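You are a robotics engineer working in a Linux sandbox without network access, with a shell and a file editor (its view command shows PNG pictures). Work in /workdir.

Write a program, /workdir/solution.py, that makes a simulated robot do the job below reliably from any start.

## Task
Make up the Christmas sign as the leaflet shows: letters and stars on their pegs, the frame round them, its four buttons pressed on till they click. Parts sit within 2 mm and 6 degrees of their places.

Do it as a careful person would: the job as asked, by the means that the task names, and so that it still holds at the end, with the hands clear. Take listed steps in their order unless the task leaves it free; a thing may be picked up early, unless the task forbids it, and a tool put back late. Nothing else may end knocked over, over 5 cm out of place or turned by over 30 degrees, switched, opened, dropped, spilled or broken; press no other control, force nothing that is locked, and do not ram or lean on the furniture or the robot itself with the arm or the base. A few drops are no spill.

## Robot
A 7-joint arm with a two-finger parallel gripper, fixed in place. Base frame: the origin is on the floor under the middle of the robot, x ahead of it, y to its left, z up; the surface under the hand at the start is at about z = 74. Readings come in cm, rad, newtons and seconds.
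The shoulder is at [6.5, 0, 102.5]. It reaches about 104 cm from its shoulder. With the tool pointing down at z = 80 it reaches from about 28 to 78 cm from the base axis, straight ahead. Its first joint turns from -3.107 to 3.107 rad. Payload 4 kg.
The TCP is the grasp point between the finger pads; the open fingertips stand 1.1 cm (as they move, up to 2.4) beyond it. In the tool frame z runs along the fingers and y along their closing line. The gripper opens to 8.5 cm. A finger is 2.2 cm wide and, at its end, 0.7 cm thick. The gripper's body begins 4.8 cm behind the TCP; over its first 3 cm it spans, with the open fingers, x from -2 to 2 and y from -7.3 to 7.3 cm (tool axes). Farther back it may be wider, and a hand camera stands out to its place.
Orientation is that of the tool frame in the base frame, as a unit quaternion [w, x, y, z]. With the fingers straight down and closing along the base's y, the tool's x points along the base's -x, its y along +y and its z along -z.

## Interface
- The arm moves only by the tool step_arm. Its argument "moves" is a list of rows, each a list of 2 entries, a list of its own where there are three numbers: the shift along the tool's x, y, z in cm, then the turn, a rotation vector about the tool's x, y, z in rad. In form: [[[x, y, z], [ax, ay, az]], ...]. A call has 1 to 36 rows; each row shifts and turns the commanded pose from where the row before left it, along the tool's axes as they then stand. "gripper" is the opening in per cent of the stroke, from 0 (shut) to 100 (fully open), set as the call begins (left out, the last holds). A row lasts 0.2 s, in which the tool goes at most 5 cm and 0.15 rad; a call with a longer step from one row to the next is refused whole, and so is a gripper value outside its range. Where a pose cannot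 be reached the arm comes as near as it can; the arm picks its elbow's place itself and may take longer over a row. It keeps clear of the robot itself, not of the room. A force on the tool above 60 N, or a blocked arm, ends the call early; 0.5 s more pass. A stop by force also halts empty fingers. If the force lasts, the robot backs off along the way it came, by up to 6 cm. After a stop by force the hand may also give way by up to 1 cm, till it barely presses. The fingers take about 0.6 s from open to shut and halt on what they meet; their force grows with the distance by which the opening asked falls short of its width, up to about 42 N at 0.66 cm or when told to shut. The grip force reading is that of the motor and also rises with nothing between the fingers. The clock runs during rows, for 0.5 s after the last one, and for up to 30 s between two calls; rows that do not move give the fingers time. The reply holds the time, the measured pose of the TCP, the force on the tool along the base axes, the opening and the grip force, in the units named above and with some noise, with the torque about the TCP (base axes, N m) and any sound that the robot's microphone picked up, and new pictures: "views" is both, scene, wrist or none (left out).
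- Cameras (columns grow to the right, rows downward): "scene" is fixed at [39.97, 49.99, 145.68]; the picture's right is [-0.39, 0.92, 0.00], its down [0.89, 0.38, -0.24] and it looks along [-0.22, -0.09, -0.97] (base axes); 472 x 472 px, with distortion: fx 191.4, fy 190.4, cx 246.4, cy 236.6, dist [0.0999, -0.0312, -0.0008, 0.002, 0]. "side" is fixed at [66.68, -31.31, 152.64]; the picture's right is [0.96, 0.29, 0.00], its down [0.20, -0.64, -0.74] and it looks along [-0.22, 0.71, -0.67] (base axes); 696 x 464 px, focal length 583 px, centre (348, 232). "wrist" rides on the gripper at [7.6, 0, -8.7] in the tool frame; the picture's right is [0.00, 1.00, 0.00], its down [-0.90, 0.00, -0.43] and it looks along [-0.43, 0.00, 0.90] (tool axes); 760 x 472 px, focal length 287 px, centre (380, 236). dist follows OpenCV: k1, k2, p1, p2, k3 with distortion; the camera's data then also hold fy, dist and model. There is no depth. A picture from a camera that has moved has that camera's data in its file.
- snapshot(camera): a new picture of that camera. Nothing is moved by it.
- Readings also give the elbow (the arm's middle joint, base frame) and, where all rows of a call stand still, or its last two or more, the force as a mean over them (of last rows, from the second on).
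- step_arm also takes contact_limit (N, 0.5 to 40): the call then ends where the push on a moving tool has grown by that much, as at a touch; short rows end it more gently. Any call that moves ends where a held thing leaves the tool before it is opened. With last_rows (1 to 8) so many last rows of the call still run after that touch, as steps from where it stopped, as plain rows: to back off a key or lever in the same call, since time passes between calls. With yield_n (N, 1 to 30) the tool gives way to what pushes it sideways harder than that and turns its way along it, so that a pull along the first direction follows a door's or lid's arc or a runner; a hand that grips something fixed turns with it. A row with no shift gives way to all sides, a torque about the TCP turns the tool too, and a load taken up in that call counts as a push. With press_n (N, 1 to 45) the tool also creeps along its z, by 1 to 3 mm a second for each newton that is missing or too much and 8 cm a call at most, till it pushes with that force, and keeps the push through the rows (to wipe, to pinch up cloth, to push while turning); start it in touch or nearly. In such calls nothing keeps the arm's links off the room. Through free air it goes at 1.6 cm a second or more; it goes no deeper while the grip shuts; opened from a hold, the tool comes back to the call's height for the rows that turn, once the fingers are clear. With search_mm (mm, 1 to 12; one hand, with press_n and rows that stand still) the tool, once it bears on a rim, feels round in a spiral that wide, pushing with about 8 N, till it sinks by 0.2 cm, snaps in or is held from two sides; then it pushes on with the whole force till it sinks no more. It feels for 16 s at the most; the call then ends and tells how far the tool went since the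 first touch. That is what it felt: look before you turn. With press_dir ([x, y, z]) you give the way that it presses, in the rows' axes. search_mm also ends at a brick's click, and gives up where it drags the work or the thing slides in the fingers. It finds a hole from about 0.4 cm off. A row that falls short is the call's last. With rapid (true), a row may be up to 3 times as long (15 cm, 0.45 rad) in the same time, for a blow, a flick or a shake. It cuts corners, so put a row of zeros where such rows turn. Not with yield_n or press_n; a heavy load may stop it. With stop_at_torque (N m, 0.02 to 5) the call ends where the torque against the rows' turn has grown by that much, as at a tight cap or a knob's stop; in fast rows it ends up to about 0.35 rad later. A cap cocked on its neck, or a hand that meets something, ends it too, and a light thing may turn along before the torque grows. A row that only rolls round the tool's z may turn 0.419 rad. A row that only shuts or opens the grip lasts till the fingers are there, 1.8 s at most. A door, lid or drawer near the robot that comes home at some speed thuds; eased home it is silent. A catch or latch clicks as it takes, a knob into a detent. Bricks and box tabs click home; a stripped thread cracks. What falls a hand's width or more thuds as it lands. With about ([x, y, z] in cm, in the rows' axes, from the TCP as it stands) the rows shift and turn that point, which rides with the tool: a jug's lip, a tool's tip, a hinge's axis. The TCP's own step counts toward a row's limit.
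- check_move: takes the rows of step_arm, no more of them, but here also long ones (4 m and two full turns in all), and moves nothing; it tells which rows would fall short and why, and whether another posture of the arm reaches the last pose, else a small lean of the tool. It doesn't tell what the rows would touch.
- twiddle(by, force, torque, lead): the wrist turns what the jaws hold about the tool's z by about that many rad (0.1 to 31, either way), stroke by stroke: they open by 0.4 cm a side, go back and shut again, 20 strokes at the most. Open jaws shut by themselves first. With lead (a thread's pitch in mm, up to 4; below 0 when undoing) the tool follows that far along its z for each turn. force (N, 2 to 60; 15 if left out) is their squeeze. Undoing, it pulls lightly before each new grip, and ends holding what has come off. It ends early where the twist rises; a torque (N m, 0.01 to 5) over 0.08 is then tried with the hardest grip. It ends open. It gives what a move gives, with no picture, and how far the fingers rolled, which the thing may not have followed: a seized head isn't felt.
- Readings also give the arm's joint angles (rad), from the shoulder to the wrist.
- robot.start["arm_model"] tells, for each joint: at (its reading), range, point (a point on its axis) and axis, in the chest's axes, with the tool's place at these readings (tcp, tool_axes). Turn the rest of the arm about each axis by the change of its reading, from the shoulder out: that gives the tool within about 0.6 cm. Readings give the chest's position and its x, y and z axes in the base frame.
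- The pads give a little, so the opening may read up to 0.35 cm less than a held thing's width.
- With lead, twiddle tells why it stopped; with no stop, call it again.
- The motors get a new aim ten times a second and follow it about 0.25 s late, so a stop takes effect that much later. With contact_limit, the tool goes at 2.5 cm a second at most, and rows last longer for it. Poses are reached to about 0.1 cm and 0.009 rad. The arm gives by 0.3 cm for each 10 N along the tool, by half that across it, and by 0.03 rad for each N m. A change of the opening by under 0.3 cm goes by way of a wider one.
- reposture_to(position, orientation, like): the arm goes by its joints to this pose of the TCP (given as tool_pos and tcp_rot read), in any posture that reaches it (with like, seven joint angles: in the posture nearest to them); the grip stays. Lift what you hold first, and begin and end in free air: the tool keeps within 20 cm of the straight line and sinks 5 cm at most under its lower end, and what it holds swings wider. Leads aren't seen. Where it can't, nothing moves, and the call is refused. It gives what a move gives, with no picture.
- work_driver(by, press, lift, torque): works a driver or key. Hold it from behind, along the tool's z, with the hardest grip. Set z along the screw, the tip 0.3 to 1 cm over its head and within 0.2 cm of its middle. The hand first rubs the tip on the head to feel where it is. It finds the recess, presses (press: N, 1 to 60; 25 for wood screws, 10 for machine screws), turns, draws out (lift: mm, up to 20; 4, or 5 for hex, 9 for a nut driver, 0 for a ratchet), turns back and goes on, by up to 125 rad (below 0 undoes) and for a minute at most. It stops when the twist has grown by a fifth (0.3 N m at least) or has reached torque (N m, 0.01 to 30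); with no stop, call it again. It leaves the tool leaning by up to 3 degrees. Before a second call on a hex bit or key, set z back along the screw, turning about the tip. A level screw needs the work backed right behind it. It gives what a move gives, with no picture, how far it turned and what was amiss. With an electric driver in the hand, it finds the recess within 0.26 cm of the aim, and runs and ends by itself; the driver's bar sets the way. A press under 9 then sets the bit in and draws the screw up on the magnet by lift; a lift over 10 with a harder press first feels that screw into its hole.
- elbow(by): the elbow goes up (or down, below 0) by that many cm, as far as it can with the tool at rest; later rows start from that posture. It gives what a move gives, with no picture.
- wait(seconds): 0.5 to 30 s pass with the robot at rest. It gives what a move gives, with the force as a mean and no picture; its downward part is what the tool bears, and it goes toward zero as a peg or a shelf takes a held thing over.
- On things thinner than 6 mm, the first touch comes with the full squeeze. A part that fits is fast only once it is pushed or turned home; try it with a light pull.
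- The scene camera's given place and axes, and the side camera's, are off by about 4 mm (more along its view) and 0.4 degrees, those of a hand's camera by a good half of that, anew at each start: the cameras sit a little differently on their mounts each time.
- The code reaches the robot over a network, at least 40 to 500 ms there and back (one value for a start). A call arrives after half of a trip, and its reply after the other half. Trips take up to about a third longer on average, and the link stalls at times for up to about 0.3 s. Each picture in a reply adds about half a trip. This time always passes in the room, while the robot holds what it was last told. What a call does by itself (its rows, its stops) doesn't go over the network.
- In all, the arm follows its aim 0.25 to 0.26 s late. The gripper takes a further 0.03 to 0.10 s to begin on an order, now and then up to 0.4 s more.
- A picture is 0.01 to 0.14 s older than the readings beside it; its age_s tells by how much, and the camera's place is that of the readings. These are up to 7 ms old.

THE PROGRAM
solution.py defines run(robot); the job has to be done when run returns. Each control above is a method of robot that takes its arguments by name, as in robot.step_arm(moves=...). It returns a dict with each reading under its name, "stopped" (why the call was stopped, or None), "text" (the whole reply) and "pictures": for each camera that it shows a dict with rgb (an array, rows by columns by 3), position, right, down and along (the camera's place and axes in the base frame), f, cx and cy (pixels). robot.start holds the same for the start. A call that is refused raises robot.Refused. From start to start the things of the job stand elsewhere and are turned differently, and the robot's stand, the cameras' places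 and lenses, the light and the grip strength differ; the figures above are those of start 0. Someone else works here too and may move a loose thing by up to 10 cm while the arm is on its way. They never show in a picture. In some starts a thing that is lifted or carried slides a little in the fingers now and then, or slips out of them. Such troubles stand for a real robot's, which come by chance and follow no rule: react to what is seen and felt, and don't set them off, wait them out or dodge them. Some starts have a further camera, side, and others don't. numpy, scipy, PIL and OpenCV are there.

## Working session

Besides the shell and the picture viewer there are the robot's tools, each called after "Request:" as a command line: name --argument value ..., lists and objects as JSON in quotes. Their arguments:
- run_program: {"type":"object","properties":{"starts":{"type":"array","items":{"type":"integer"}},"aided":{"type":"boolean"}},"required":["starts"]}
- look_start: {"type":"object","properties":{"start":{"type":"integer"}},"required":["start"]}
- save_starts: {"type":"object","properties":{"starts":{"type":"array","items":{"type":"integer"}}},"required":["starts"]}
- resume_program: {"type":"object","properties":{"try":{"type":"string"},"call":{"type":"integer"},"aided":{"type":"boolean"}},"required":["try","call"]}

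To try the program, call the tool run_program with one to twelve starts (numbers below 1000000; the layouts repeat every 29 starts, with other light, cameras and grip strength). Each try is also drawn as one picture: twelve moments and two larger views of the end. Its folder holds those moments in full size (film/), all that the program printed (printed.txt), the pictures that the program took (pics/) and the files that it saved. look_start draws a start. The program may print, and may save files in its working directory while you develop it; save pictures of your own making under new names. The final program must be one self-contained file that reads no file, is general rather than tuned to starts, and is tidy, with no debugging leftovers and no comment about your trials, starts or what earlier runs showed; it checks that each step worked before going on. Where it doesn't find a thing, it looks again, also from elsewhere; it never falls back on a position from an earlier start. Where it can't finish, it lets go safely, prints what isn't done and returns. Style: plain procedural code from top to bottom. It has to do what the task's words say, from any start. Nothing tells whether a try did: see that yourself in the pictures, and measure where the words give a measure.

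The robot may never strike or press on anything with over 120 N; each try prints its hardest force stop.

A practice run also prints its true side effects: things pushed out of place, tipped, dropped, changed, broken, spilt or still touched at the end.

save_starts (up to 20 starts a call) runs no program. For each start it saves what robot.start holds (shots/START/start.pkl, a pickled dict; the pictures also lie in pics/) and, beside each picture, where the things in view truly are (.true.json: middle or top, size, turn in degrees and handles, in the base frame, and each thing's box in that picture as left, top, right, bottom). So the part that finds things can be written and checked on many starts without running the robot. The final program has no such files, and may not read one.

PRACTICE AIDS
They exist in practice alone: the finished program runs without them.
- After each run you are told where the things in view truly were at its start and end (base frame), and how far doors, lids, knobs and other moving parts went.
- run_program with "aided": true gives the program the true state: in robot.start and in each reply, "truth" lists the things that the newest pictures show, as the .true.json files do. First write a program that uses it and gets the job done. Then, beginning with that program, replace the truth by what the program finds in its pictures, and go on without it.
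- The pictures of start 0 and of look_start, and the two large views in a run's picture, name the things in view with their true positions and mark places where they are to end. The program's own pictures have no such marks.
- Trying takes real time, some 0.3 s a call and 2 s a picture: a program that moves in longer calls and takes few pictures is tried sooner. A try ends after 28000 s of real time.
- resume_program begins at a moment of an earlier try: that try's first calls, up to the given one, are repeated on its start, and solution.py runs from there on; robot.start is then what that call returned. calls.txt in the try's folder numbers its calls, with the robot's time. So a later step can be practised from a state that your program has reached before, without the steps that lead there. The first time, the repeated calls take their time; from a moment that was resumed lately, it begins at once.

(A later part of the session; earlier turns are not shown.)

```bash
cd /workdir; cat src/70_work.py
```

```text
# ---------------------------------------------------------------- picking up and laying down

def forget(job, part):
    job.loose = [other for other in job.loose if other is not part]


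def lose(job, part, why):
    forget(job, part)
    job.lost_at = part.pose[:3, 3]
    raise Trouble(why)


def lies_otherwise(job, view, part):
    """Whether a close picture shows that a part lies another way up or round; if so, that is noted."""
    forget(job, part)
    other = find_stray(job, [view], part, part.pose[:3, 3], 3)
    found = other is not None and other.rating > 0.62
    job.loose.append(other if found else part)
    return found


def look_again(job, plan):
    """Looks at the part from just over the grip and corrects its pose."""
    part = plan.part
    DEV['tag'] = 'pregrasp'  #DBG
    travel(job, in_reach(shifted(part.pose @ plan.grip, 3.5 * UP)), plan.opening)
    view = take_view(job)
    pose, match, _ = fit_part([view], part, part.pose, LYING, (10, 6, 3, 2))
    print('   pregrasp', DEV['n'], round(match, 2), np.round(apart(pose, part.pose), 3))  #DBG
    DEV.setdefault('fits', []).append((DEV['n'], part.shape, pose, 0))  #DBG
    fresh, part.fresh = part.fresh, False
    if match < (0.42 if apart(pose, part.pose)[0] < 0.1 else 0.62):
        if part.kind == "button" and lies_otherwise(job, view, part):
            raise Trouble("the part lies otherwise than it seemed")
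        if fresh and face_colour(view, part, part.pose) > 0.7:
            return
        lose(job, part, "the part isn't where it was")
    if not part.shape.turns:
        pose = pose @ flat_pose(0, 0, 0, yaw_of(inverse(pose) @ part.pose))
    moved, part.pose = apart(pose, part.pose), pose
    if moved[0] > 0.6 or moved[1] > 0.2:
        raise Trouble("the part lies otherwise than it seemed")


def pick_up(job, plan):
    """Grips the part and lifts it."""
    look_again(job, plan)
    part, goal = plan.part, plan.part.pose @ plan.grip
    job.failed_grips.append(goal)
    settle_at(job, shifted(goal, 1.8 * UP), (0, 0, 0), tolerance=0.12)
    shortfall = step_to(job, goal, (0, 0, 0), 0.45, contact_limit=6)[2]
    if shortfall > (1.1 if part.kind == "button" else 0.5):
        raise Trouble("a finger met something beside the part")
    send(job, [], rest=3, opening=0.0)
    print('   grip', job.opening, plan.width, job.reply["grip_force"], np.round(job.force, 1), np.round(apart(goal, job.tool), 3))  #DBG
    if abs(job.opening - plan.width + 0.1) > 0.45:
        send(job, [], rest=3, opening=max(job.opening + 0.6, plan.opening))
        lose(job, part, "the fingers didn't close on the part")
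    job.failed_grips.pop()
    forget(job, part)
    in_hand = inverse(plan.grip)
    in_hand[::2, 3] = (inverse(job.tool) @ part.pose)[::2, 3]
    job.held = SimpleNamespace(kind=part.kind, colour=part.colour, shape=part.shape, in_hand=in_hand,
                               sure=slope_of(part.pose) < 0.01, misses=0, firm=shortfall < 0.5)
    rise(job, 2.5)
    if 'after_pick' in DEV: DEV['after_pick'](job)  #DBG


def drag_clear(job, part, way, tool):
    """Slides a part away from what hems it in, with the shut fingertips on its top."""
    print('   drag', DEV['n'], way.round(1), carry(inverse(part.pose), tool[:3, 3]).round(1), np.round(tool_angles(tool), 2))  #DBG
    travel(job, shifted(tool, 2.5 * UP), 0.0)
    settle_at(job, shifted(tool, 1.0 * UP), (0, 0, 0), tolerance=0.12)
    lower(job, 1.3, 0.2, 2.5)
    pressing = dict(press_n=4, press_dir=(-job.aim[2, :3]).tolist())
    send(job, [job.aim] * 4 + line_to(job.aim, shifted(job.aim, way), 0.3), **pressing)
    print('   dragged', job.reply["contact_force"], (job.tool - tool)[:3, 3].round(2))  #DBG
    rise(job, 2.5)
    forget(job, part)
    job.failed_grips, job.lost_at = [], part.pose[:3, 3] + way


def look_in_hand(job, view):
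    """Measures how the part sits between the fingers; it may have slid or swung there."""
    held, view = job.held, masked(view, view.in_picture)
    upright = inverse(tool_pose((0, 0, 0), 0, tool_angles(view.tool)[1]))
    pivot, guess = view.tool @ pose_of((0, 0, finger_tip(job.opening) - 0.5)) @ upright, view.tool @ held.in_hand
    pose, match, _ = fit_part([view], held, guess, GRIPPED, (6, 3, 2), pivot)
    starts = [pose]
    if match < 0.8:
        slides = product(np.arange(-1.5, 1.6, 0.15), np.arange(-1.2, 0.7, 0.2), np.arange(-0.6, 0.61, 0.1))
        poses = pivot @ np.array([pose_of((x, 0, z), (0, swing, 0)) for x, z, swing in slides]) @ inverse(pivot) @ guess
        edges = seen_edges(held.shape, held.colour, carry(inverse(guess), view.camera[:3, 3]))
        starts += list(best_guesses(view, edges, held.colour, poses, 0.12, 3))
    slid, slid_match, _ = max((fit_part([view], held, start, SLID, (6, 3, 2), pivot) for start in starts),
                              key=lambda fit: fit[1])
    d = inverse(guess) @ pose; e = inverse(guess) @ slid  #DBG
    print('   in hand', DEV['n'], round(match, 2), d[:3, 3].round(2), turn_of(d).round(3), '| free', round(slid_match, 2), e[:3, 3].round(2), turn_of(e).round(3))  #DBG
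    differs = held.shape.radius > 2 and apart(slid, pose)[0] > 0.25
    if slid_match > match + (-0.03 if differs else 0.1) or not held.sure:
        pose, match = slid, slid_match
    DEV.setdefault('fits', []).append((DEV['n'], held.shape, pose, 0))  #DBG
    if match > 0.4:
        held.in_hand, held.sure = inverse(view.tool) @ pose, True
    return match > 0.4


def let_go(job, play, way):
    """Opens the fingers by some play and draws them off along a way."""
    job.held = None
    send(job, [], rest=3, opening=job.opening + play)
    rise(job, 3.0, way, rest=2, picture=True)


def put_down(job):
    """Lays the held part on a free spot of the table, well within reach; one that had tipped over is set up."""
    held, options = job.held, []
    as_held = pose_of(turn=turn_of(tool_pose((0, 0, 0), 0.0) @ held.in_hand))
    lies = [(0.0, np.eye(4) if held.shape.righting is None else held.shape.righting), (8.0, np.eye(4)), (16.0, as_held)]
    spots = job.spots + [shifted(a, (b - a)[:3, 3] / 2) for a, b in zip(job.spots, job.spots[3:])]
    for spot, yaw, (cost, lie) in product(spots, np.arange(12) * np.pi / 6, lies):
        pose = spot @ flat_pose(0, 0, 0, yaw) @ lie
        tool, hull = pose @ inverse(held.in_hand), carry(pose, held.shape.hull[::3])
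        lift = job.table - min(hull[:, 2].min(), carry(tool, finger_points(job.opening + 0.5))[:, 2].min() - 0.1)
        tool = shifted(tool, lift * UP)
        if tool[2, 2] < -STEEP and within_reach(tool, 3.5):
            cost += 2 * max(2.5 - clearance(job, hull), 0) + strain(tool) + clutter_under(job, hull)
            cost += 0.05 * abs(np.linalg.norm((spot[:3, 3] - SHOULDER)[:2]) - 55)
            if not options or cost < min(options)[0]:
                options.append((cost + crowding(job, tool, job.opening + 0.5, 0.0), len(options), tool))
    if not options:
        raise Trouble("there's no place to lay the part down")
    goal = min(options)[2]
    print('   put down', DEV['n'], round(min(options)[0], 1), goal[:3, 3].round(1), np.round(tool_angles(goal), 2))  #DBG
    travel(job, shifted(goal, 3.0 * UP))
    step_to(job, goal, (0, 0, 0), 0.3, contact_limit=4)
    job.lost_at = carry(job.tool, held.in_hand[:3, 3])
    let_go(job, 0.5, -job.tool[:3, 2])


# ---------------------------------------------------------------- mounting

# Where a hole is tried beside the measured place after each miss.
FEELING = 0.11 * np.array([(0, 0, 0), (0, 0, 0), (1, 0, 0), (-1, 0, 0), (0, 1, 0), (0, -1, 0)])


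def line_up(job, place):
    """Holds the part over its place and measures both in one picture. Gives the tool's pose that seats it."""
    located = False
    for leeway in (droop_of(place.shape), 0.0, 0.0, 0.0, 0.0):
        cost, turn = best_seating(job, place, job.held.in_hand, job.opening)
        if cost > 8:
            return None
        goal = seated_tool(job, place, turn, job.held.in_hand)[0]
        DEV['tag'] = 'hover'  #DBG
        travel(job, in_reach(shifted(goal, (entry_height(place) + HOVER + leeway) * UP)))
        view = take_view(job)
        if not look_in_hand(job, view):
            return None
        fitted = fit_board(job, view, job.board)
        if fitted is None: print('   no board', DEV['n'])  #DBG
        if fitted is not None:
            d = inverse(job.board @ place.pose) @ fitted.pose @ place.pose  #DBG
            print('   board off', d[:3, 3].round(3), turn_of(d).round(4))  #DBG
            job.board = laid_flat(job, fitted.pose)
        elif not located:
            rise(job, 3.0)
            locate_board(job)
            located = True
            continue
        seat = seated_tool(job, place, turn, job.held.in_hand)[0]
        if not leeway and seat is not None and apart(seat, goal)[0] < 0.6 and apart(seat, goal)[1] < 0.07:
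            return seat
    return None


def miss(job, why):
    job.held.misses += 1
    raise Trouble(why)


def poke(job, goal, point):
    """One step down that puts a hole on its peg. Tells how hard the part then bears on something, less what
    friction explains."""
    step_to(job, goal, point)
    gap = carry(job.tool, point) - carry(goal, point)  #DBG
    print('   poke', DEV['n'], gap.round(2), job.force.round(1), np.round(job.reply["torque"], 2))  #DBG
    return job.force[2] - 0.5 * np.linalg.norm(job.force[:2])


def thread_strip(job, goal, entry):
    """Gets a strip's two holes on their posts, the one farther from the hand first.

    The lap joints have next to no play. So each strip is kept to the outside of its posts, and each end of an
    upper strip is eased past the one under it in turn.
    """
    holes = carry(job.held.in_hand, np.c_[job.held.shape.holes, [0.0, 0.0]])
    near, far = sorted(holes, key=np.linalg.norm)
    way = carry(goal, near) - carry(goal, far)
    outward = unit(np.cross(UP, way) * (np.cross(UP, way) @ (goal - job.board)[:3, 3]))

    def slanted(far_height, near_height, along=0.0, aside=0.0):
        slant = pose_of(carry(goal, far), (near_height - far_height) * np.cross(way, UP) / (way @ way))
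        return shifted(slant @ pose_of(-carry(goal, far)) @ goal, far_height * UP + along * unit(way) + aside * outward)

    def load_on_far_end():
        twist = 100 * np.array(job.reply["torque"]) - np.cross(job.tool[:3, :3] @ near, job.force)
        return twist @ np.cross(UP, way) / (way @ way)

    settle_at(job, slanted(entry + 0.3, entry + 1.2), far)
    unloaded = load_on_far_end()
    poke(job, slanted(entry - 0.45, entry + 0.45), far)
    print('   far end', round(load_on_far_end() - unloaded, 2), round(np.linalg.norm(job.force[:2]), 1))  #DBG
    if load_on_far_end() - unloaded > 0.7 + 0.4 * np.linalg.norm(job.force[:2]):
        miss(job, "the strip's far end missed its post")
    step_to(job, slanted(entry - 0.6, entry + 0.3), near)
    if poke(job, slanted(entry - 0.75, entry - 0.35), near) > 3:
        miss(job, "the strip's near end missed its post")
    if job.held.shape.tab[1] > 0:
        for stage in ((0.75, 1.1, 0.13), (0.25, 0.85, 0.13), (0.2, 0.8, -0.13), (0.15, 0.3, -0.13)):
            step_to(job, slanted(*stage, aside=0.13), near, 0.3, contact_limit=12)
            gap = carry(job.tool, near) - carry(slanted(*stage, aside=0.13), near)  #DBG
            print('   ledge', gap.round(2), job.force.round(1), round(load_on_far_end() - unloaded, 2))  #DBG
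    for _ in range(3):
        height = step_to(job, slanted(0, 0, 0, 0.15), near, 0.35, contact_limit=10)[2]
        print('   far end at last', round(load_on_far_end() - unloaded, 2), job.force.round(1), round(height, 2), round(job.force @ outward, 1))  #DBG
        if height < 0.18:
            break
        print('   wiggle', DEV['n'])  #DBG
        sways = (0.12, 0.25, 0.25, 0.12, 0.0, -0.12, -0.25, -0.25, -0.12, 0.0)
        send(job, [slanted(height - 0.13, height - 0.13, along, 0.22) for along in sways], rest=2)


def clicked(job):
    return "snap" in job.sounds.split("pop")[-1]


def click_home(job):
    """Pushes a button on in small steps till it clicks, and takes the push off again."""
    for _ in range(5):
        if clicked(job) or job.force[2] > 22 or not lower(job, 0.2, 0.1, 15):
            break
    print('   click', repr(job.sounds), np.round(job.force, 1))  #DBG
    if job.force[2] > 4:
        rise(job, 0.03 * job.force[2])


def set_on_pegs(job, place, goal):
    """Lowers the held part onto its pegs, lets go, and makes sure that it sits."""
    goal = shifted(goal, FEELING[job.held.misses])
    entry, middle = entry_height(place), job.held.in_hand[:3, 3]
    DEV['tag'] = 'insert'  #DBG
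    job.sounds = ""
    if place.kind.endswith("strip"):
        thread_strip(job, goal, entry)
    else:
        settle_at(job, shifted(goal, (entry + 0.27) * UP), middle)
        if poke(job, shifted(goal, (entry - 0.35) * UP), middle) > 3:
            miss(job, "the part missed its pegs")
        step_to(job, goal, middle, 0.25, contact_limit=10)
    print('   insert', not job.reply["stopped"], (job.tool - goal)[:3, 3].round(2), np.round(job.force, 1), np.round(job.reply["torque"], 2), job.opening)  #DBG
    if job.tool[2, 3] - goal[2, 3] > (0.55 if place.kind == "button" else 0.33):
        miss(job, "the part didn't go down on its pegs")
    if place.kind == "button":
        click_home(job)
    DEV['tag'] = 'verify'  #DBG
    let_go(job, 0.7, UP)
    if not (sits(job, [take_view(job)], place) or clicked(job) or inspect(job, place)):
        job.lost_at = (job.board @ place.pose)[:3, 3]
        raise Trouble("the part doesn't sit in its place")
    if place.kind == "button" and not clicked(job):
        press_button(job, place)


def sits(job, views, place):
    """Whether the pictures show the part seated in its place."""
    seat = job.board @ place.pose
    pose, match, _ = fit_part(views, place, seat, SEATED, (6, 3, 2))
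    d = inverse(seat) @ pose  #DBG
    print('   verify', DEV['n'], round(match, 2), d[:3, 3].round(2), turn_of(d).round(3))  #DBG
    DEV.setdefault('fits', []).append((DEV['n'], place.shape, pose, 0))  #DBG
    return match > 0.55 and np.abs(carry(pose, place.shape.face) - carry(seat, place.shape.face)).max() < 0.4


def inspect(job, place):
    """Takes a second look at a place, from two sides."""
    views = close_views(job, (job.board @ place.pose)[:3, 3], place.shape.radius)
    check_board(job, views)
    return sits(job, views, place)


def press_button(job, place):
    """Presses a button that sits on its post with the shut fingertips till it clicks."""
    top = carry(job.board @ place.pose, place.shape.height * UP)
    poses = [tool_pose((0, 0, 0), azimuth_of(top), tilt) for tilt in (0.0, 0.1, 0.2, 0.3)]
    poses = [shifted(pose, top - carry(pose, (0, 0, finger_tip(0.0)))) for pose in poses]
    goal = next((pose for pose in poses if within_reach(pose, 2.5)), poses[-1])
    travel(job, shifted(goal, 2.5 * UP), 0.0)
    settle_at(job, shifted(goal, 1.2 * UP), (0, 0, 0), tolerance=0.12)
    lower(job, 1.3, 0.15, 12)
    click_home(job)
    rise(job, 3.0)
    if not clicked(job):
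        job.lost_at = top
        raise Trouble("the button didn't click")


# ---------------------------------------------------------------- the job

ATTEMPTS = 20


def fetch(job, place):
    """Finds a part for the place and picks it up; where no grip will seat it, any grip is taken."""
    if job.lost_at is not None or not parts_for(job, place):
        near, job.lost_at = job.lost_at, None
        search_for(job, place, near)
    plan = plan_for(job, place) or plan_for(job, place, just_up=True)
    if plan is None:
        job.vain_searches += 1
        raise Trouble("no such part is in sight and within reach")
    print(place.colour, place.kind, 't', job.reply['t'], 'cost', round(plan.cost, 1), round(plan.tightness, 1), 'grip', plan.grip[:3, 3].round(1), np.round(tool_angles(plan.grip), 2), np.round(job.reply["joint angles"], 1))  #DBG
    failures = sum(solid_distance(plan.part.shape, carry(inverse(plan.part.pose), grip[:3, 3])) < 3
                   for grip in job.failed_grips)
    hemmed_in = plan.tightness > 2 and plan.tightness + 2.5 * failures > 7.5 and not over_board(job, plan.part.pose)
    drag = plan_drag(job, plan.part) if hemmed_in else None
    if drag is not None and (failures > 1 or plan.part.pose[2, 3] < job.table + 0.5):
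        drag_clear(job, plan.part, *drag)
        raise Trouble("it lay too near other things for a grip")
    pick_up(job, plan)


def fill(job, place):
    """Puts a part in its place, trying anew whenever a step goes wrong."""
    job.vain_searches = 0
    for _ in range(ATTEMPTS):
        try:
            if job.held is None:
                fetch(job, place)
            fit_to_mount = job.held.firm and job.held.shape.righting is None and job.held.misses < len(FEELING)
            goal = line_up(job, place) if fit_to_mount else None
            if goal is None:
                put_down(job)
                continue
            set_on_pegs(job, place, goal)
            place.filled = True
            return
        except Trouble as trouble:
            print(f"{place.colour} {place.kind}: {trouble}")
            back_off(job)
        if job.vain_searches == 2:
            break
    raise Trouble(f"The {place.colour} {place.kind} could not be mounted.")


def back_off(job):
    """Takes the hand, with what it holds, straight up off the pegs."""
    try:
        if job.tool[2, 3] < job.table + 10:
            rise(job, 2.4)
    except Trouble as trouble:
        print(trouble)


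def empty_places(job, places, spot, radius):
    """Those of the places round a spot in which neither of two pictures shows the part."""
    DEV['tag'] = 'final'  #DBG
    views = close_views(job, spot, radius)
    check_board(job, views)
    print('   final', [round(max(face_colour(view, p, job.board @ p.pose) for view in views), 2) for p in places])  #DBG
    return [place for place in places if max(face_colour(view, place, job.board @ place.pose) for view in views) < 0.6]


def check_sign(job):
    """Looks the finished sign over and puts back what has come off."""
    for place in empty_places(job, job.places, job.board[:3, 3], 12):
        spot = (job.board @ place.pose)[:3, 3]
        if empty_places(job, [place], spot, place.shape.radius):
            place.filled, job.lost_at = False, spot
            fill(job, place)


def make_sign(job, steps):
    if has_flipped(job) or abs(job.reply["joint angles"][2]) > 0.6 or abs(spin_of(job.tool)) > 2.3:
        unwind(job)
    rise(job, max(TABLE + 33 - job.aim[2, 3], 0), step=4.0, opening=STROKE)
    calibrate(job)
    survey(job)
    for step in steps:
        if step[0].kind == "H" and pair_cost(job, *step[::-1]) + 0.7 < pair_cost(job, *step):
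            step.reverse()
        for place in step:
            fill(job, place)
    check_sign(job)


def stand_clear(job):
    """Lays down what is still held and takes the hand up."""
    try:
        if job.held is not None:
            put_down(job)
        rise(job, max(job.table + 20 - job.aim[2, 3], 0), step=3.0)
    except (Trouble, job.robot.Refused) as trouble:
        print(trouble)


def run(robot):
    steps = board_places()
    places = [place for step in steps for place in step]
    job = SimpleNamespace(robot=robot, mount=nominal_mount(), table=TABLE, board=None, leaflet=None, held=None,
                          places=places, loose=[], spots=[], failed_grips=[], lost_at=None, sounds="",
                          peg_tops=np.concatenate([feet + height * UP for feet, height in map(pegs_of, places)]))
    DEV['job'] = job  #DBG
    note_reply(job, robot.start)
    job.aim = job.tool.copy()
    try:
        make_sign(job, steps)
    except (Trouble, robot.Refused) as trouble:
        print(trouble)
    stand_clear(job)
    undone = [f"{place.colour} {place.kind}" for place in places if not place.filled]
    print("Not done: " + ", ".join(undone) if undone else "The sign is made up.")
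```

```bash
cd /workdir; cat src/10_base.py src/20_shapes.py
```

```text
"""Makes up the HO HO HO sign: letters, stars, frame strips and corner buttons, in the leaflet's order.

Everything is found with the hand camera. Lengths are in cm, angles in rad, poses are 4 x 4 matrices.
A part's own frame has its origin in the middle of its underside.
"""
from contextlib import suppress
from itertools import product
from types import SimpleNamespace

import cv2
import numpy as np
from scipy.ndimage import gaussian_filter1d, maximum_filter
from scipy.optimize import least_squares
from scipy.spatial.transform import Rotation

# ---------------------------------------------------------------- the robot and the kit

TABLE = 74.0                    # the table's height, refined when the camera is calibrated
SHOULDER = np.array([6.0, 0.0, 102.5])
UPPER_ARM, FOREARM, HAND = 42.1, 31.4, 30.95
REACH = 73.1                    # farthest that the wrist is sent from the shoulder
FREE_SECTOR = (-2.4, 1.0)       # directions in which the raised arm is well clear of the robot's mast
STROKE = 8.5
CAMERA_PLACE, CAMERA_LEAN = (7.6, 0.0, -8.7), 0.445
CLEAR_HEIGHT = 5.5              # things are carried this high over the table

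BOARD_SIZE = (28.0, 19.0, 1.8)
CHECK = 1.25                    # side of a gingham square
THICK = 1.2                     # of letters, stars and strips
PEG_HEIGHT, POST_HEIGHT = 1.0, 2.1
LEAFLET_SIZE, LEAFLET_LEAN = (42.6, 30.2), 0.52
UP = np.array([0.0, 0.0, 1.0])


# ---------------------------------------------------------------- poses

def pose_of(position=(0, 0, 0), turn=(0, 0, 0)):
    pose = np.eye(4)
    pose[:3, :3] = Rotation.from_rotvec(turn).as_matrix()
    pose[:3, 3] = position
    return pose


def flat_pose(x, y, z, yaw):
    return pose_of((x, y, z), (0, 0, yaw))


def inverse(pose):
    return np.linalg.inv(pose)


def carry(pose, points):
    return np.asarray(points) @ pose[:3, :3].T + pose[:3, 3]


def shifted(pose, shift):
    return pose_of(shift) @ pose


def turn_of(pose):
    return Rotation.from_matrix(pose[:3, :3]).as_rotvec()


def yaw_of(pose):
    return np.arctan2(pose[1, 0], pose[0, 0])


def slope_of(pose):
    return np.arccos(np.clip(pose[2, 2], -1, 1))


def apart(a, b):
    """The distance and the angle between two poses."""
    between = inverse(a) @ b
    return np.linalg.norm(between[:3, 3]), np.linalg.norm(turn_of(between))


def wrap(angle):
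    return (angle + np.pi) % (2 * np.pi) - np.pi


def unit(vectors):
    return vectors / np.maximum(np.linalg.norm(vectors, axis=-1, keepdims=True), 1e-9)


def heading(angle):
    return np.array([np.cos(angle), np.sin(angle), 0.0])


def azimuth_of(position):
    return np.arctan2(position[1] - SHOULDER[1], position[0] - SHOULDER[0])


def tool_pose(position, yaw, tilt=0.0, roll=0.0):
    """The tool pointing down with its camera towards yaw; tilt swings the fingers to that side."""
    pose = pose_of(position)
    pose[:3, :3] = Rotation.from_euler("ZYX", [yaw, -tilt, np.pi + roll]).as_matrix()
    return pose


def tool_angles(pose):
    yaw, tilt, roll = Rotation.from_matrix(pose[:3, :3]).as_euler("ZYX")
    return yaw, -tilt, wrap(roll - np.pi)


def nominal_mount():
    """The hand camera in the tool's frame; its axes are the picture's right, down and along."""
    mount = pose_of(CAMERA_PLACE)
    c, s = np.cos(CAMERA_LEAN), np.sin(CAMERA_LEAN)
    mount[:3, :3] = np.array([[0, 1, 0], [-c, 0, -s], [-s, 0, c]]).T
    return mount


def finger_tip(opening):
    """How far the fingertips stand beyond the TCP."""
    return 2.41 - 5.7 + np.sqrt(5.7 ** 2 - (opening / 2 - 0.65) ** 2)


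def wrist_of(pose):
    return pose[:3, 3] - HAND * pose[:3, 2]


def tool_at(joints):
    """The tool's pose at these seven joint angles."""
    pose = pose_of(SHOULDER, joints[0] * UP)
    for bend, length, twist in zip(joints[1::2], (UPPER_ARM, FOREARM, HAND), joints[2::2]):
        pose = pose @ pose_of(turn=(0, bend, 0)) @ pose_of(length * UP, -twist * UP)
    return pose @ pose_of(turn=np.pi * UP)


def posture_for(pose):
    """The seven joint angles that give this tool pose with the elbow up."""
    wrist = wrist_of(pose)
    span = np.clip(np.linalg.norm(wrist - SHOULDER), 20, REACH)
    azimuth = azimuth_of(wrist)
    rise = np.arcsin(unit(wrist - SHOULDER)[2])
    lift = np.arccos((UPPER_ARM ** 2 + span ** 2 - FOREARM ** 2) / (2 * UPPER_ARM * span))
    elbow = np.arccos((span ** 2 - UPPER_ARM ** 2 - FOREARM ** 2) / (2 * UPPER_ARM * FOREARM))
    pitch = rise + lift - elbow
    forearm = np.cos(pitch) * heading(azimuth) + np.sin(pitch) * UP
    across = heading(azimuth + np.pi / 2)
    x, z = pose[:3, 0], pose[:3, 2]
    hinge = unit(np.cross(forearm, z))
    twist = np.arctan2(-forearm @ np.cross(across, hinge), across @ hinge)
    bend = np.arccos(np.clip(forearm @ z, -1, 1))
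    spin = np.arctan2(x @ hinge, x @ np.cross(z, hinge))
    return [azimuth, np.pi / 2 - rise - lift, 0.0, elbow, twist, bend, spin]


def spin_of(pose):
    """How far the hand is turned from having its camera on the far side."""
    return wrap(tool_angles(pose)[0] - azimuth_of(pose[:3, 3]))


def reachable(pose):
    return (30 < np.linalg.norm(wrist_of(pose) - SHOULDER) <= REACH + 0.01 and posture_for(pose)[5] < 1.98
            and abs(spin_of(pose)) < 2.4)


def flip_risk(pose):
    """A cost for a nearly straight wrist, an upright upper arm or a folded elbow: there the joints may flip over."""
    _, lean, _, fold, twist, bend, _ = posture_for(pose)
    return 4 * max(0.35 - bend, 0) + 2 * max(abs(twist) - 1.4, 0) + 3 * max(0.2 - lean, 0) + 3 * max(fold - 2.1, 0)


def strain(pose):
    return 0.12 * spin_of(pose) ** 2 + flip_risk(pose)


# ---------------------------------------------------------------- the shapes of the kit

GRID = 0.04                     # cell of the distance tables


def oval(half_x, half_y, power=2.0, centre=(0.0, 0.0), count=48):
    angles = np.linspace(0, 2 * np.pi, count, endpoint=False)
    c, s = np.cos(angles), np.sin(angles)
    radii = (np.abs(c / half_x) ** power + np.abs(s / half_y) ** power) ** (-1 / power)
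    return np.c_[radii * c, radii * s] + centre


def oblong(half_x, half_y):
    return np.array([(-half_x, -half_y), (half_x, -half_y), (half_x, half_y), (-half_x, half_y)])


def along_polygon(corners, spacing):
    """Points along a closed polygon, and the normals on its right-hand side."""
    points, normals = [], []
    for a, b in zip(corners, np.roll(corners, -1, axis=0)):
        count = max(1, round(np.linalg.norm(b - a) / spacing))
        points += [a + (b - a) * (k + 0.5) / count for k in range(count)]
        normals += [unit(np.array([b[1] - a[1], a[0] - b[0]]))] * count
    return np.array(points), np.array(normals)


def make_shape(outer, openings=(), holes=(), hole_radius=0.27, height=THICK, turns=2, tab=None):
    """A flat part: its edges as points with outward normals, and a table of distances from it.

    tab is where a strip's half-thick ends begin, and their lower and upper face.
    """
    rims = [oval(hole_radius, hole_radius, centre=hole, count=12)[::-1] for hole in holes]
    pieces = [along_polygon(ring, 0.2) for ring in [outer, *(o[::-1] for o in openings), *rims]]
    edge, normal = (np.concatenate(column) for column in zip(*pieces))
    half = np.abs(outer).max(axis=0) + 2.0
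    solid = np.zeros(np.round(2 * half[::-1] / GRID).astype(int), np.uint8)
    cv2.fillPoly(solid, [np.round((ring + half) / GRID).astype(np.int32) for ring in [outer, *openings]], 1)
    distance = GRID * (cv2.distanceTransform(1 - solid, cv2.DIST_L2, 5) - cv2.distanceTransform(solid, cv2.DIST_L2, 5))
    shape = SimpleNamespace(edge=edge, normal=np.c_[normal, np.zeros(len(normal))], half=half, distance=distance,
                            rim=np.arange(len(edge)) >= len(edge) - 12 * len(holes), height=height, turns=turns,
                            tab=tab or (np.inf, 0.0, height), radius=np.linalg.norm(outer, axis=1).max(),
                            holes=np.array(holes, float).reshape(-1, 2), profile=None, righting=None)
    inner = (edge - 0.4 * normal)[~shape.rim]
    inner = inner[outline_distance(shape, inner) < -0.28][::3]
    for hole in holes:
        inner = inner[np.linalg.norm(inner - hole, axis=1) > hole_radius + 0.15]
    shape.face = np.c_[inner, faces_at(shape, inner[:, 0])[1]]
    shape.hull = np.concatenate([np.c_[edge, z] for z in faces_at(shape, edge[:, 0])])
    return shape


def faces_at(shape, x):
    """The heights of the lower and the upper face at these x."""
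    on_tab = np.abs(x) > shape.tab[0]
    return np.where(on_tab, shape.tab[1], 0.0), np.where(on_tab, shape.tab[2], shape.height)


def outline_distance(shape, points):
    """How far points lie outside the part's outline, seen from above (below zero inside)."""
    inside = np.clip(points[..., :2], -shape.half + GRID, shape.half - 2 * GRID)
    cells = np.round((inside + shape.half) / GRID).astype(int)
    return shape.distance[cells[..., 1], cells[..., 0]] + np.linalg.norm(points[..., :2] - inside, axis=-1)


def solid_distance(shape, points):
    low, high = faces_at(shape, points[..., 0])
    return np.maximum(outline_distance(shape, points), np.maximum(points[..., 2] - high, low - points[..., 2]))


def make_shapes():
    h_half = np.array([(0.8, -0.55), (0.8, -2.5), (2.1, -2.5), (2.1, 2.5), (0.8, 2.5), (0.8, 0.55)])
    star = np.array([(2.4 if k % 2 == 0 else 1.2) * heading(np.pi / 2 + k * np.pi / 5)[:2] for k in range(10)])
    pair = [(-1.45, 0.0), (1.45, 0.0)]
    shapes = {
        "H": make_shape(np.r_[h_half, -h_half], holes=pair),
        "O": make_shape(oval(2.1, 2.5, 3.0), [oval(0.8, 1.28, 3.0, count=28)], pair),
        "star": make_shape(star, holes=[(0.0, 0.0)], turns=5),
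        "long strip": make_shape(oblong(14.0, 0.9), (), [(-13.1, 0), (13.1, 0)], 0.36, tab=(12.2, 0.0, 0.6)),
        "short strip": make_shape(oblong(9.5, 0.9), (), [(-8.6, 0), (8.6, 0)], 0.36, tab=(7.7, 0.6, 1.2)),
        "button": make_shape(oval(0.8, 0.8, count=24), height=1.5, turns=0),
        "board": make_shape(oblong(BOARD_SIZE[0] / 2, BOARD_SIZE[1] / 2), height=BOARD_SIZE[2]),
    }
    profile = [(0.72, 0.0), (0.8, 0.1), (0.8, 1.0), (0.62, 1.35), (0.3, 1.47)]
    shapes["button"].profile = np.concatenate([np.c_[oval(r, r, count=36), np.full(36, z)] for r, z in profile])
    return shapes


SHAPES = make_shapes()


def tipped_shapes(kind):
    """The shapes that a part has when it has tipped over, each with the turn that sets it up again."""
    upright, shapes = SHAPES[kind], []
    if kind.endswith("strip"):
        (start, low, high), end = upright.tab, upright.holes[1, 0] + 0.9
        corners = [(start, 0.0), (start, low), (end, low), (end, high), (start, high), (start, THICK)]
        right = np.array(list(dict.fromkeys(corners))) - (0, THICK / 2)
        shapes.append(make_shape(np.r_[right, right[::-1] * (-1, 1)], height=1.8, turns=1))
        shapes[0].righting = pose_of(turn=(0.8, 0, 0))
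    if kind == "button":
        on_side = pose_of((-0.75, 0, 0.8), (0, np.pi / 2, 0))
        on_head = pose_of((0, 0, 1.47), (0, np.pi, 0))
        shapes += [make_shape(oblong(0.75, 0.8), height=1.6), make_shape(oval(0.8, 0.8, count=24), height=1.5, turns=0)]
        for shape, lie in zip(shapes, (on_side, on_head)):
            shape.profile = shape.hull = carry(lie, upright.profile)
            shape.righting = pose_of(turn=(0, -1.2, 0))
    return shapes


TIPPED = {kind: tipped_shapes(kind) for kind in SHAPES}
LUMP = make_shape(oval(1.0, 1.0, count=24), height=1.1, turns=0)    # stands for a button that lies askew
LUMP.righting = np.eye(4)


def board_places():
    """The leaflet's steps: for each, the kind and colour of its parts and their places on the board."""
    def place(kind, colour, x, y, yaw=0.0, z=0.0):
        return SimpleNamespace(kind=kind, colour=colour, shape=SHAPES[kind], filled=False,
                               pose=flat_pose(x, y, BOARD_SIZE[2] + z, yaw))
    words = [("red", -6.0, 3.6), ("green", 6.0, 3.6), ("white", 0.0, -3.6)]
    steps = [[place("H", colour, x - 2.5, y), place("O", colour, x + 2.5, y)] for colour, x, y in words]
    steps.append([place("star", "yellow", x, -3.6) for x in (-8.7, 8.7)])
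    steps.append([place("long strip", "brown", 0.0, y) for y in (8.6, -8.6)])
    steps.append([place("short strip", "brown", x, 0.0, np.pi / 2) for x in (-13.1, 13.1)])
    steps.append([place("button", "red", x, y, z=THICK) for y in (8.6, -8.6) for x in (-13.1, 13.1)])
    return steps


def pegs_of(place):
    """The feet of the pegs or posts that a place has, on the board, and their height."""
    holes = place.shape.holes if len(place.shape.holes) else np.zeros((1, 2))
    feet = carry(place.pose, np.c_[holes, np.zeros(len(holes))])
    feet[:, 2] = BOARD_SIZE[2]
    return feet, PEG_HEIGHT if place.kind in ("H", "O", "star") else POST_HEIGHT


def gingham_edges():
    """Points on the lines of the gingham, with normals from the light side to the dark."""
    left, top, level = -BOARD_SIZE[0] / 2, BOARD_SIZE[1] / 2, BOARD_SIZE[2]
    points, normals = [], []
    for column, row in product(range(22), range(15)):
        points.append((left + CHECK * (column + 1), top - CHECK * (row + 0.5), level))
        normals.append(((-1) ** column, 0, 0))
        if row < 14:
            points.append((left + CHECK * (column + 0.5), top - CHECK * (row + 1), level))
            normals.append((0, -(-1) ** row, 0))
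    normals = np.array(normals, float)
    return np.array(points), np.cross(UP, normals), normals


def leaflet_edges():
    """Points round the leaflet's two pictures of the finished sign, with normals towards their insides."""
    prints = [[(-14.0, 8.55), (-4.7, 6.65), (-6.35, 1.2), (-15.8, 3.15)],
              [(5.1, 8.0), (15.35, 8.0), (15.35, 1.1), (5.1, 1.1)]]
    points, normals = (np.concatenate(c) for c in zip(*(along_polygon(np.array(p), 1.2) for p in prints)))
    sheet = np.array([[1, 0, 0], [0, np.sin(LEAFLET_LEAN), np.cos(LEAFLET_LEAN)]])
    return points @ sheet, (normals[:, ::-1] * (-1, 1)) @ sheet, normals @ sheet


GINGHAM, LEAFLET = gingham_edges(), leaflet_edges()


def finger_points(opening):
    """Points on the pads and fingers, in the tool's frame."""
    gap, tip = opening / 2, finger_tip(opening)
    points = [(x, gap + y, tip - back) for x in np.linspace(-1.1, 1.1, 7) for y in (0.0, 0.4, 0.75)
              for back in (0.0, 0.6, 1.3, 2.5)]
    points += [(x, gap + y, tip - back) for x in np.linspace(-0.7, 0.7, 5)
               for y, back in ((1.0, 0.5), (1.2, 0.9), (1.3, 1.5), (1.3, 2.5))]
    return np.concatenate([np.array(points) * (1, side, 1) for side in (1, -1)])


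def body_points(opening):
    """Points on the rest of the hand, the cameras and the wrist, in the tool's frame."""
    gap, tip = opening / 2, finger_tip(opening)
    points = [(x, gap + y, tip - back) for x in (-1.5, 1.5) for y, back in ((1.4, 3.2), (3.3, 4.1))]
    points += [(x, min(7.3, gap + 5.0), z) for x in (-2.0, 2.0) for z in (-6.0, -9.0)]
    points += [(x, 2.2, z) for x in (5.5, 10.0) for z in (-7.8, -12.5)]
    points += [(9.0, 4.6, z) for z in (-15.0, -22.0)]
    points += [(4.7 * np.cos(a), 4.7 * np.sin(a), z) for a in np.linspace(0, np.pi, 5)
               for z in (-7.5, -13.0, -19.0, -25.0, -33.0)]
    return np.concatenate([np.array(points) * (1, side, 1) for side in (1, -1)])
```

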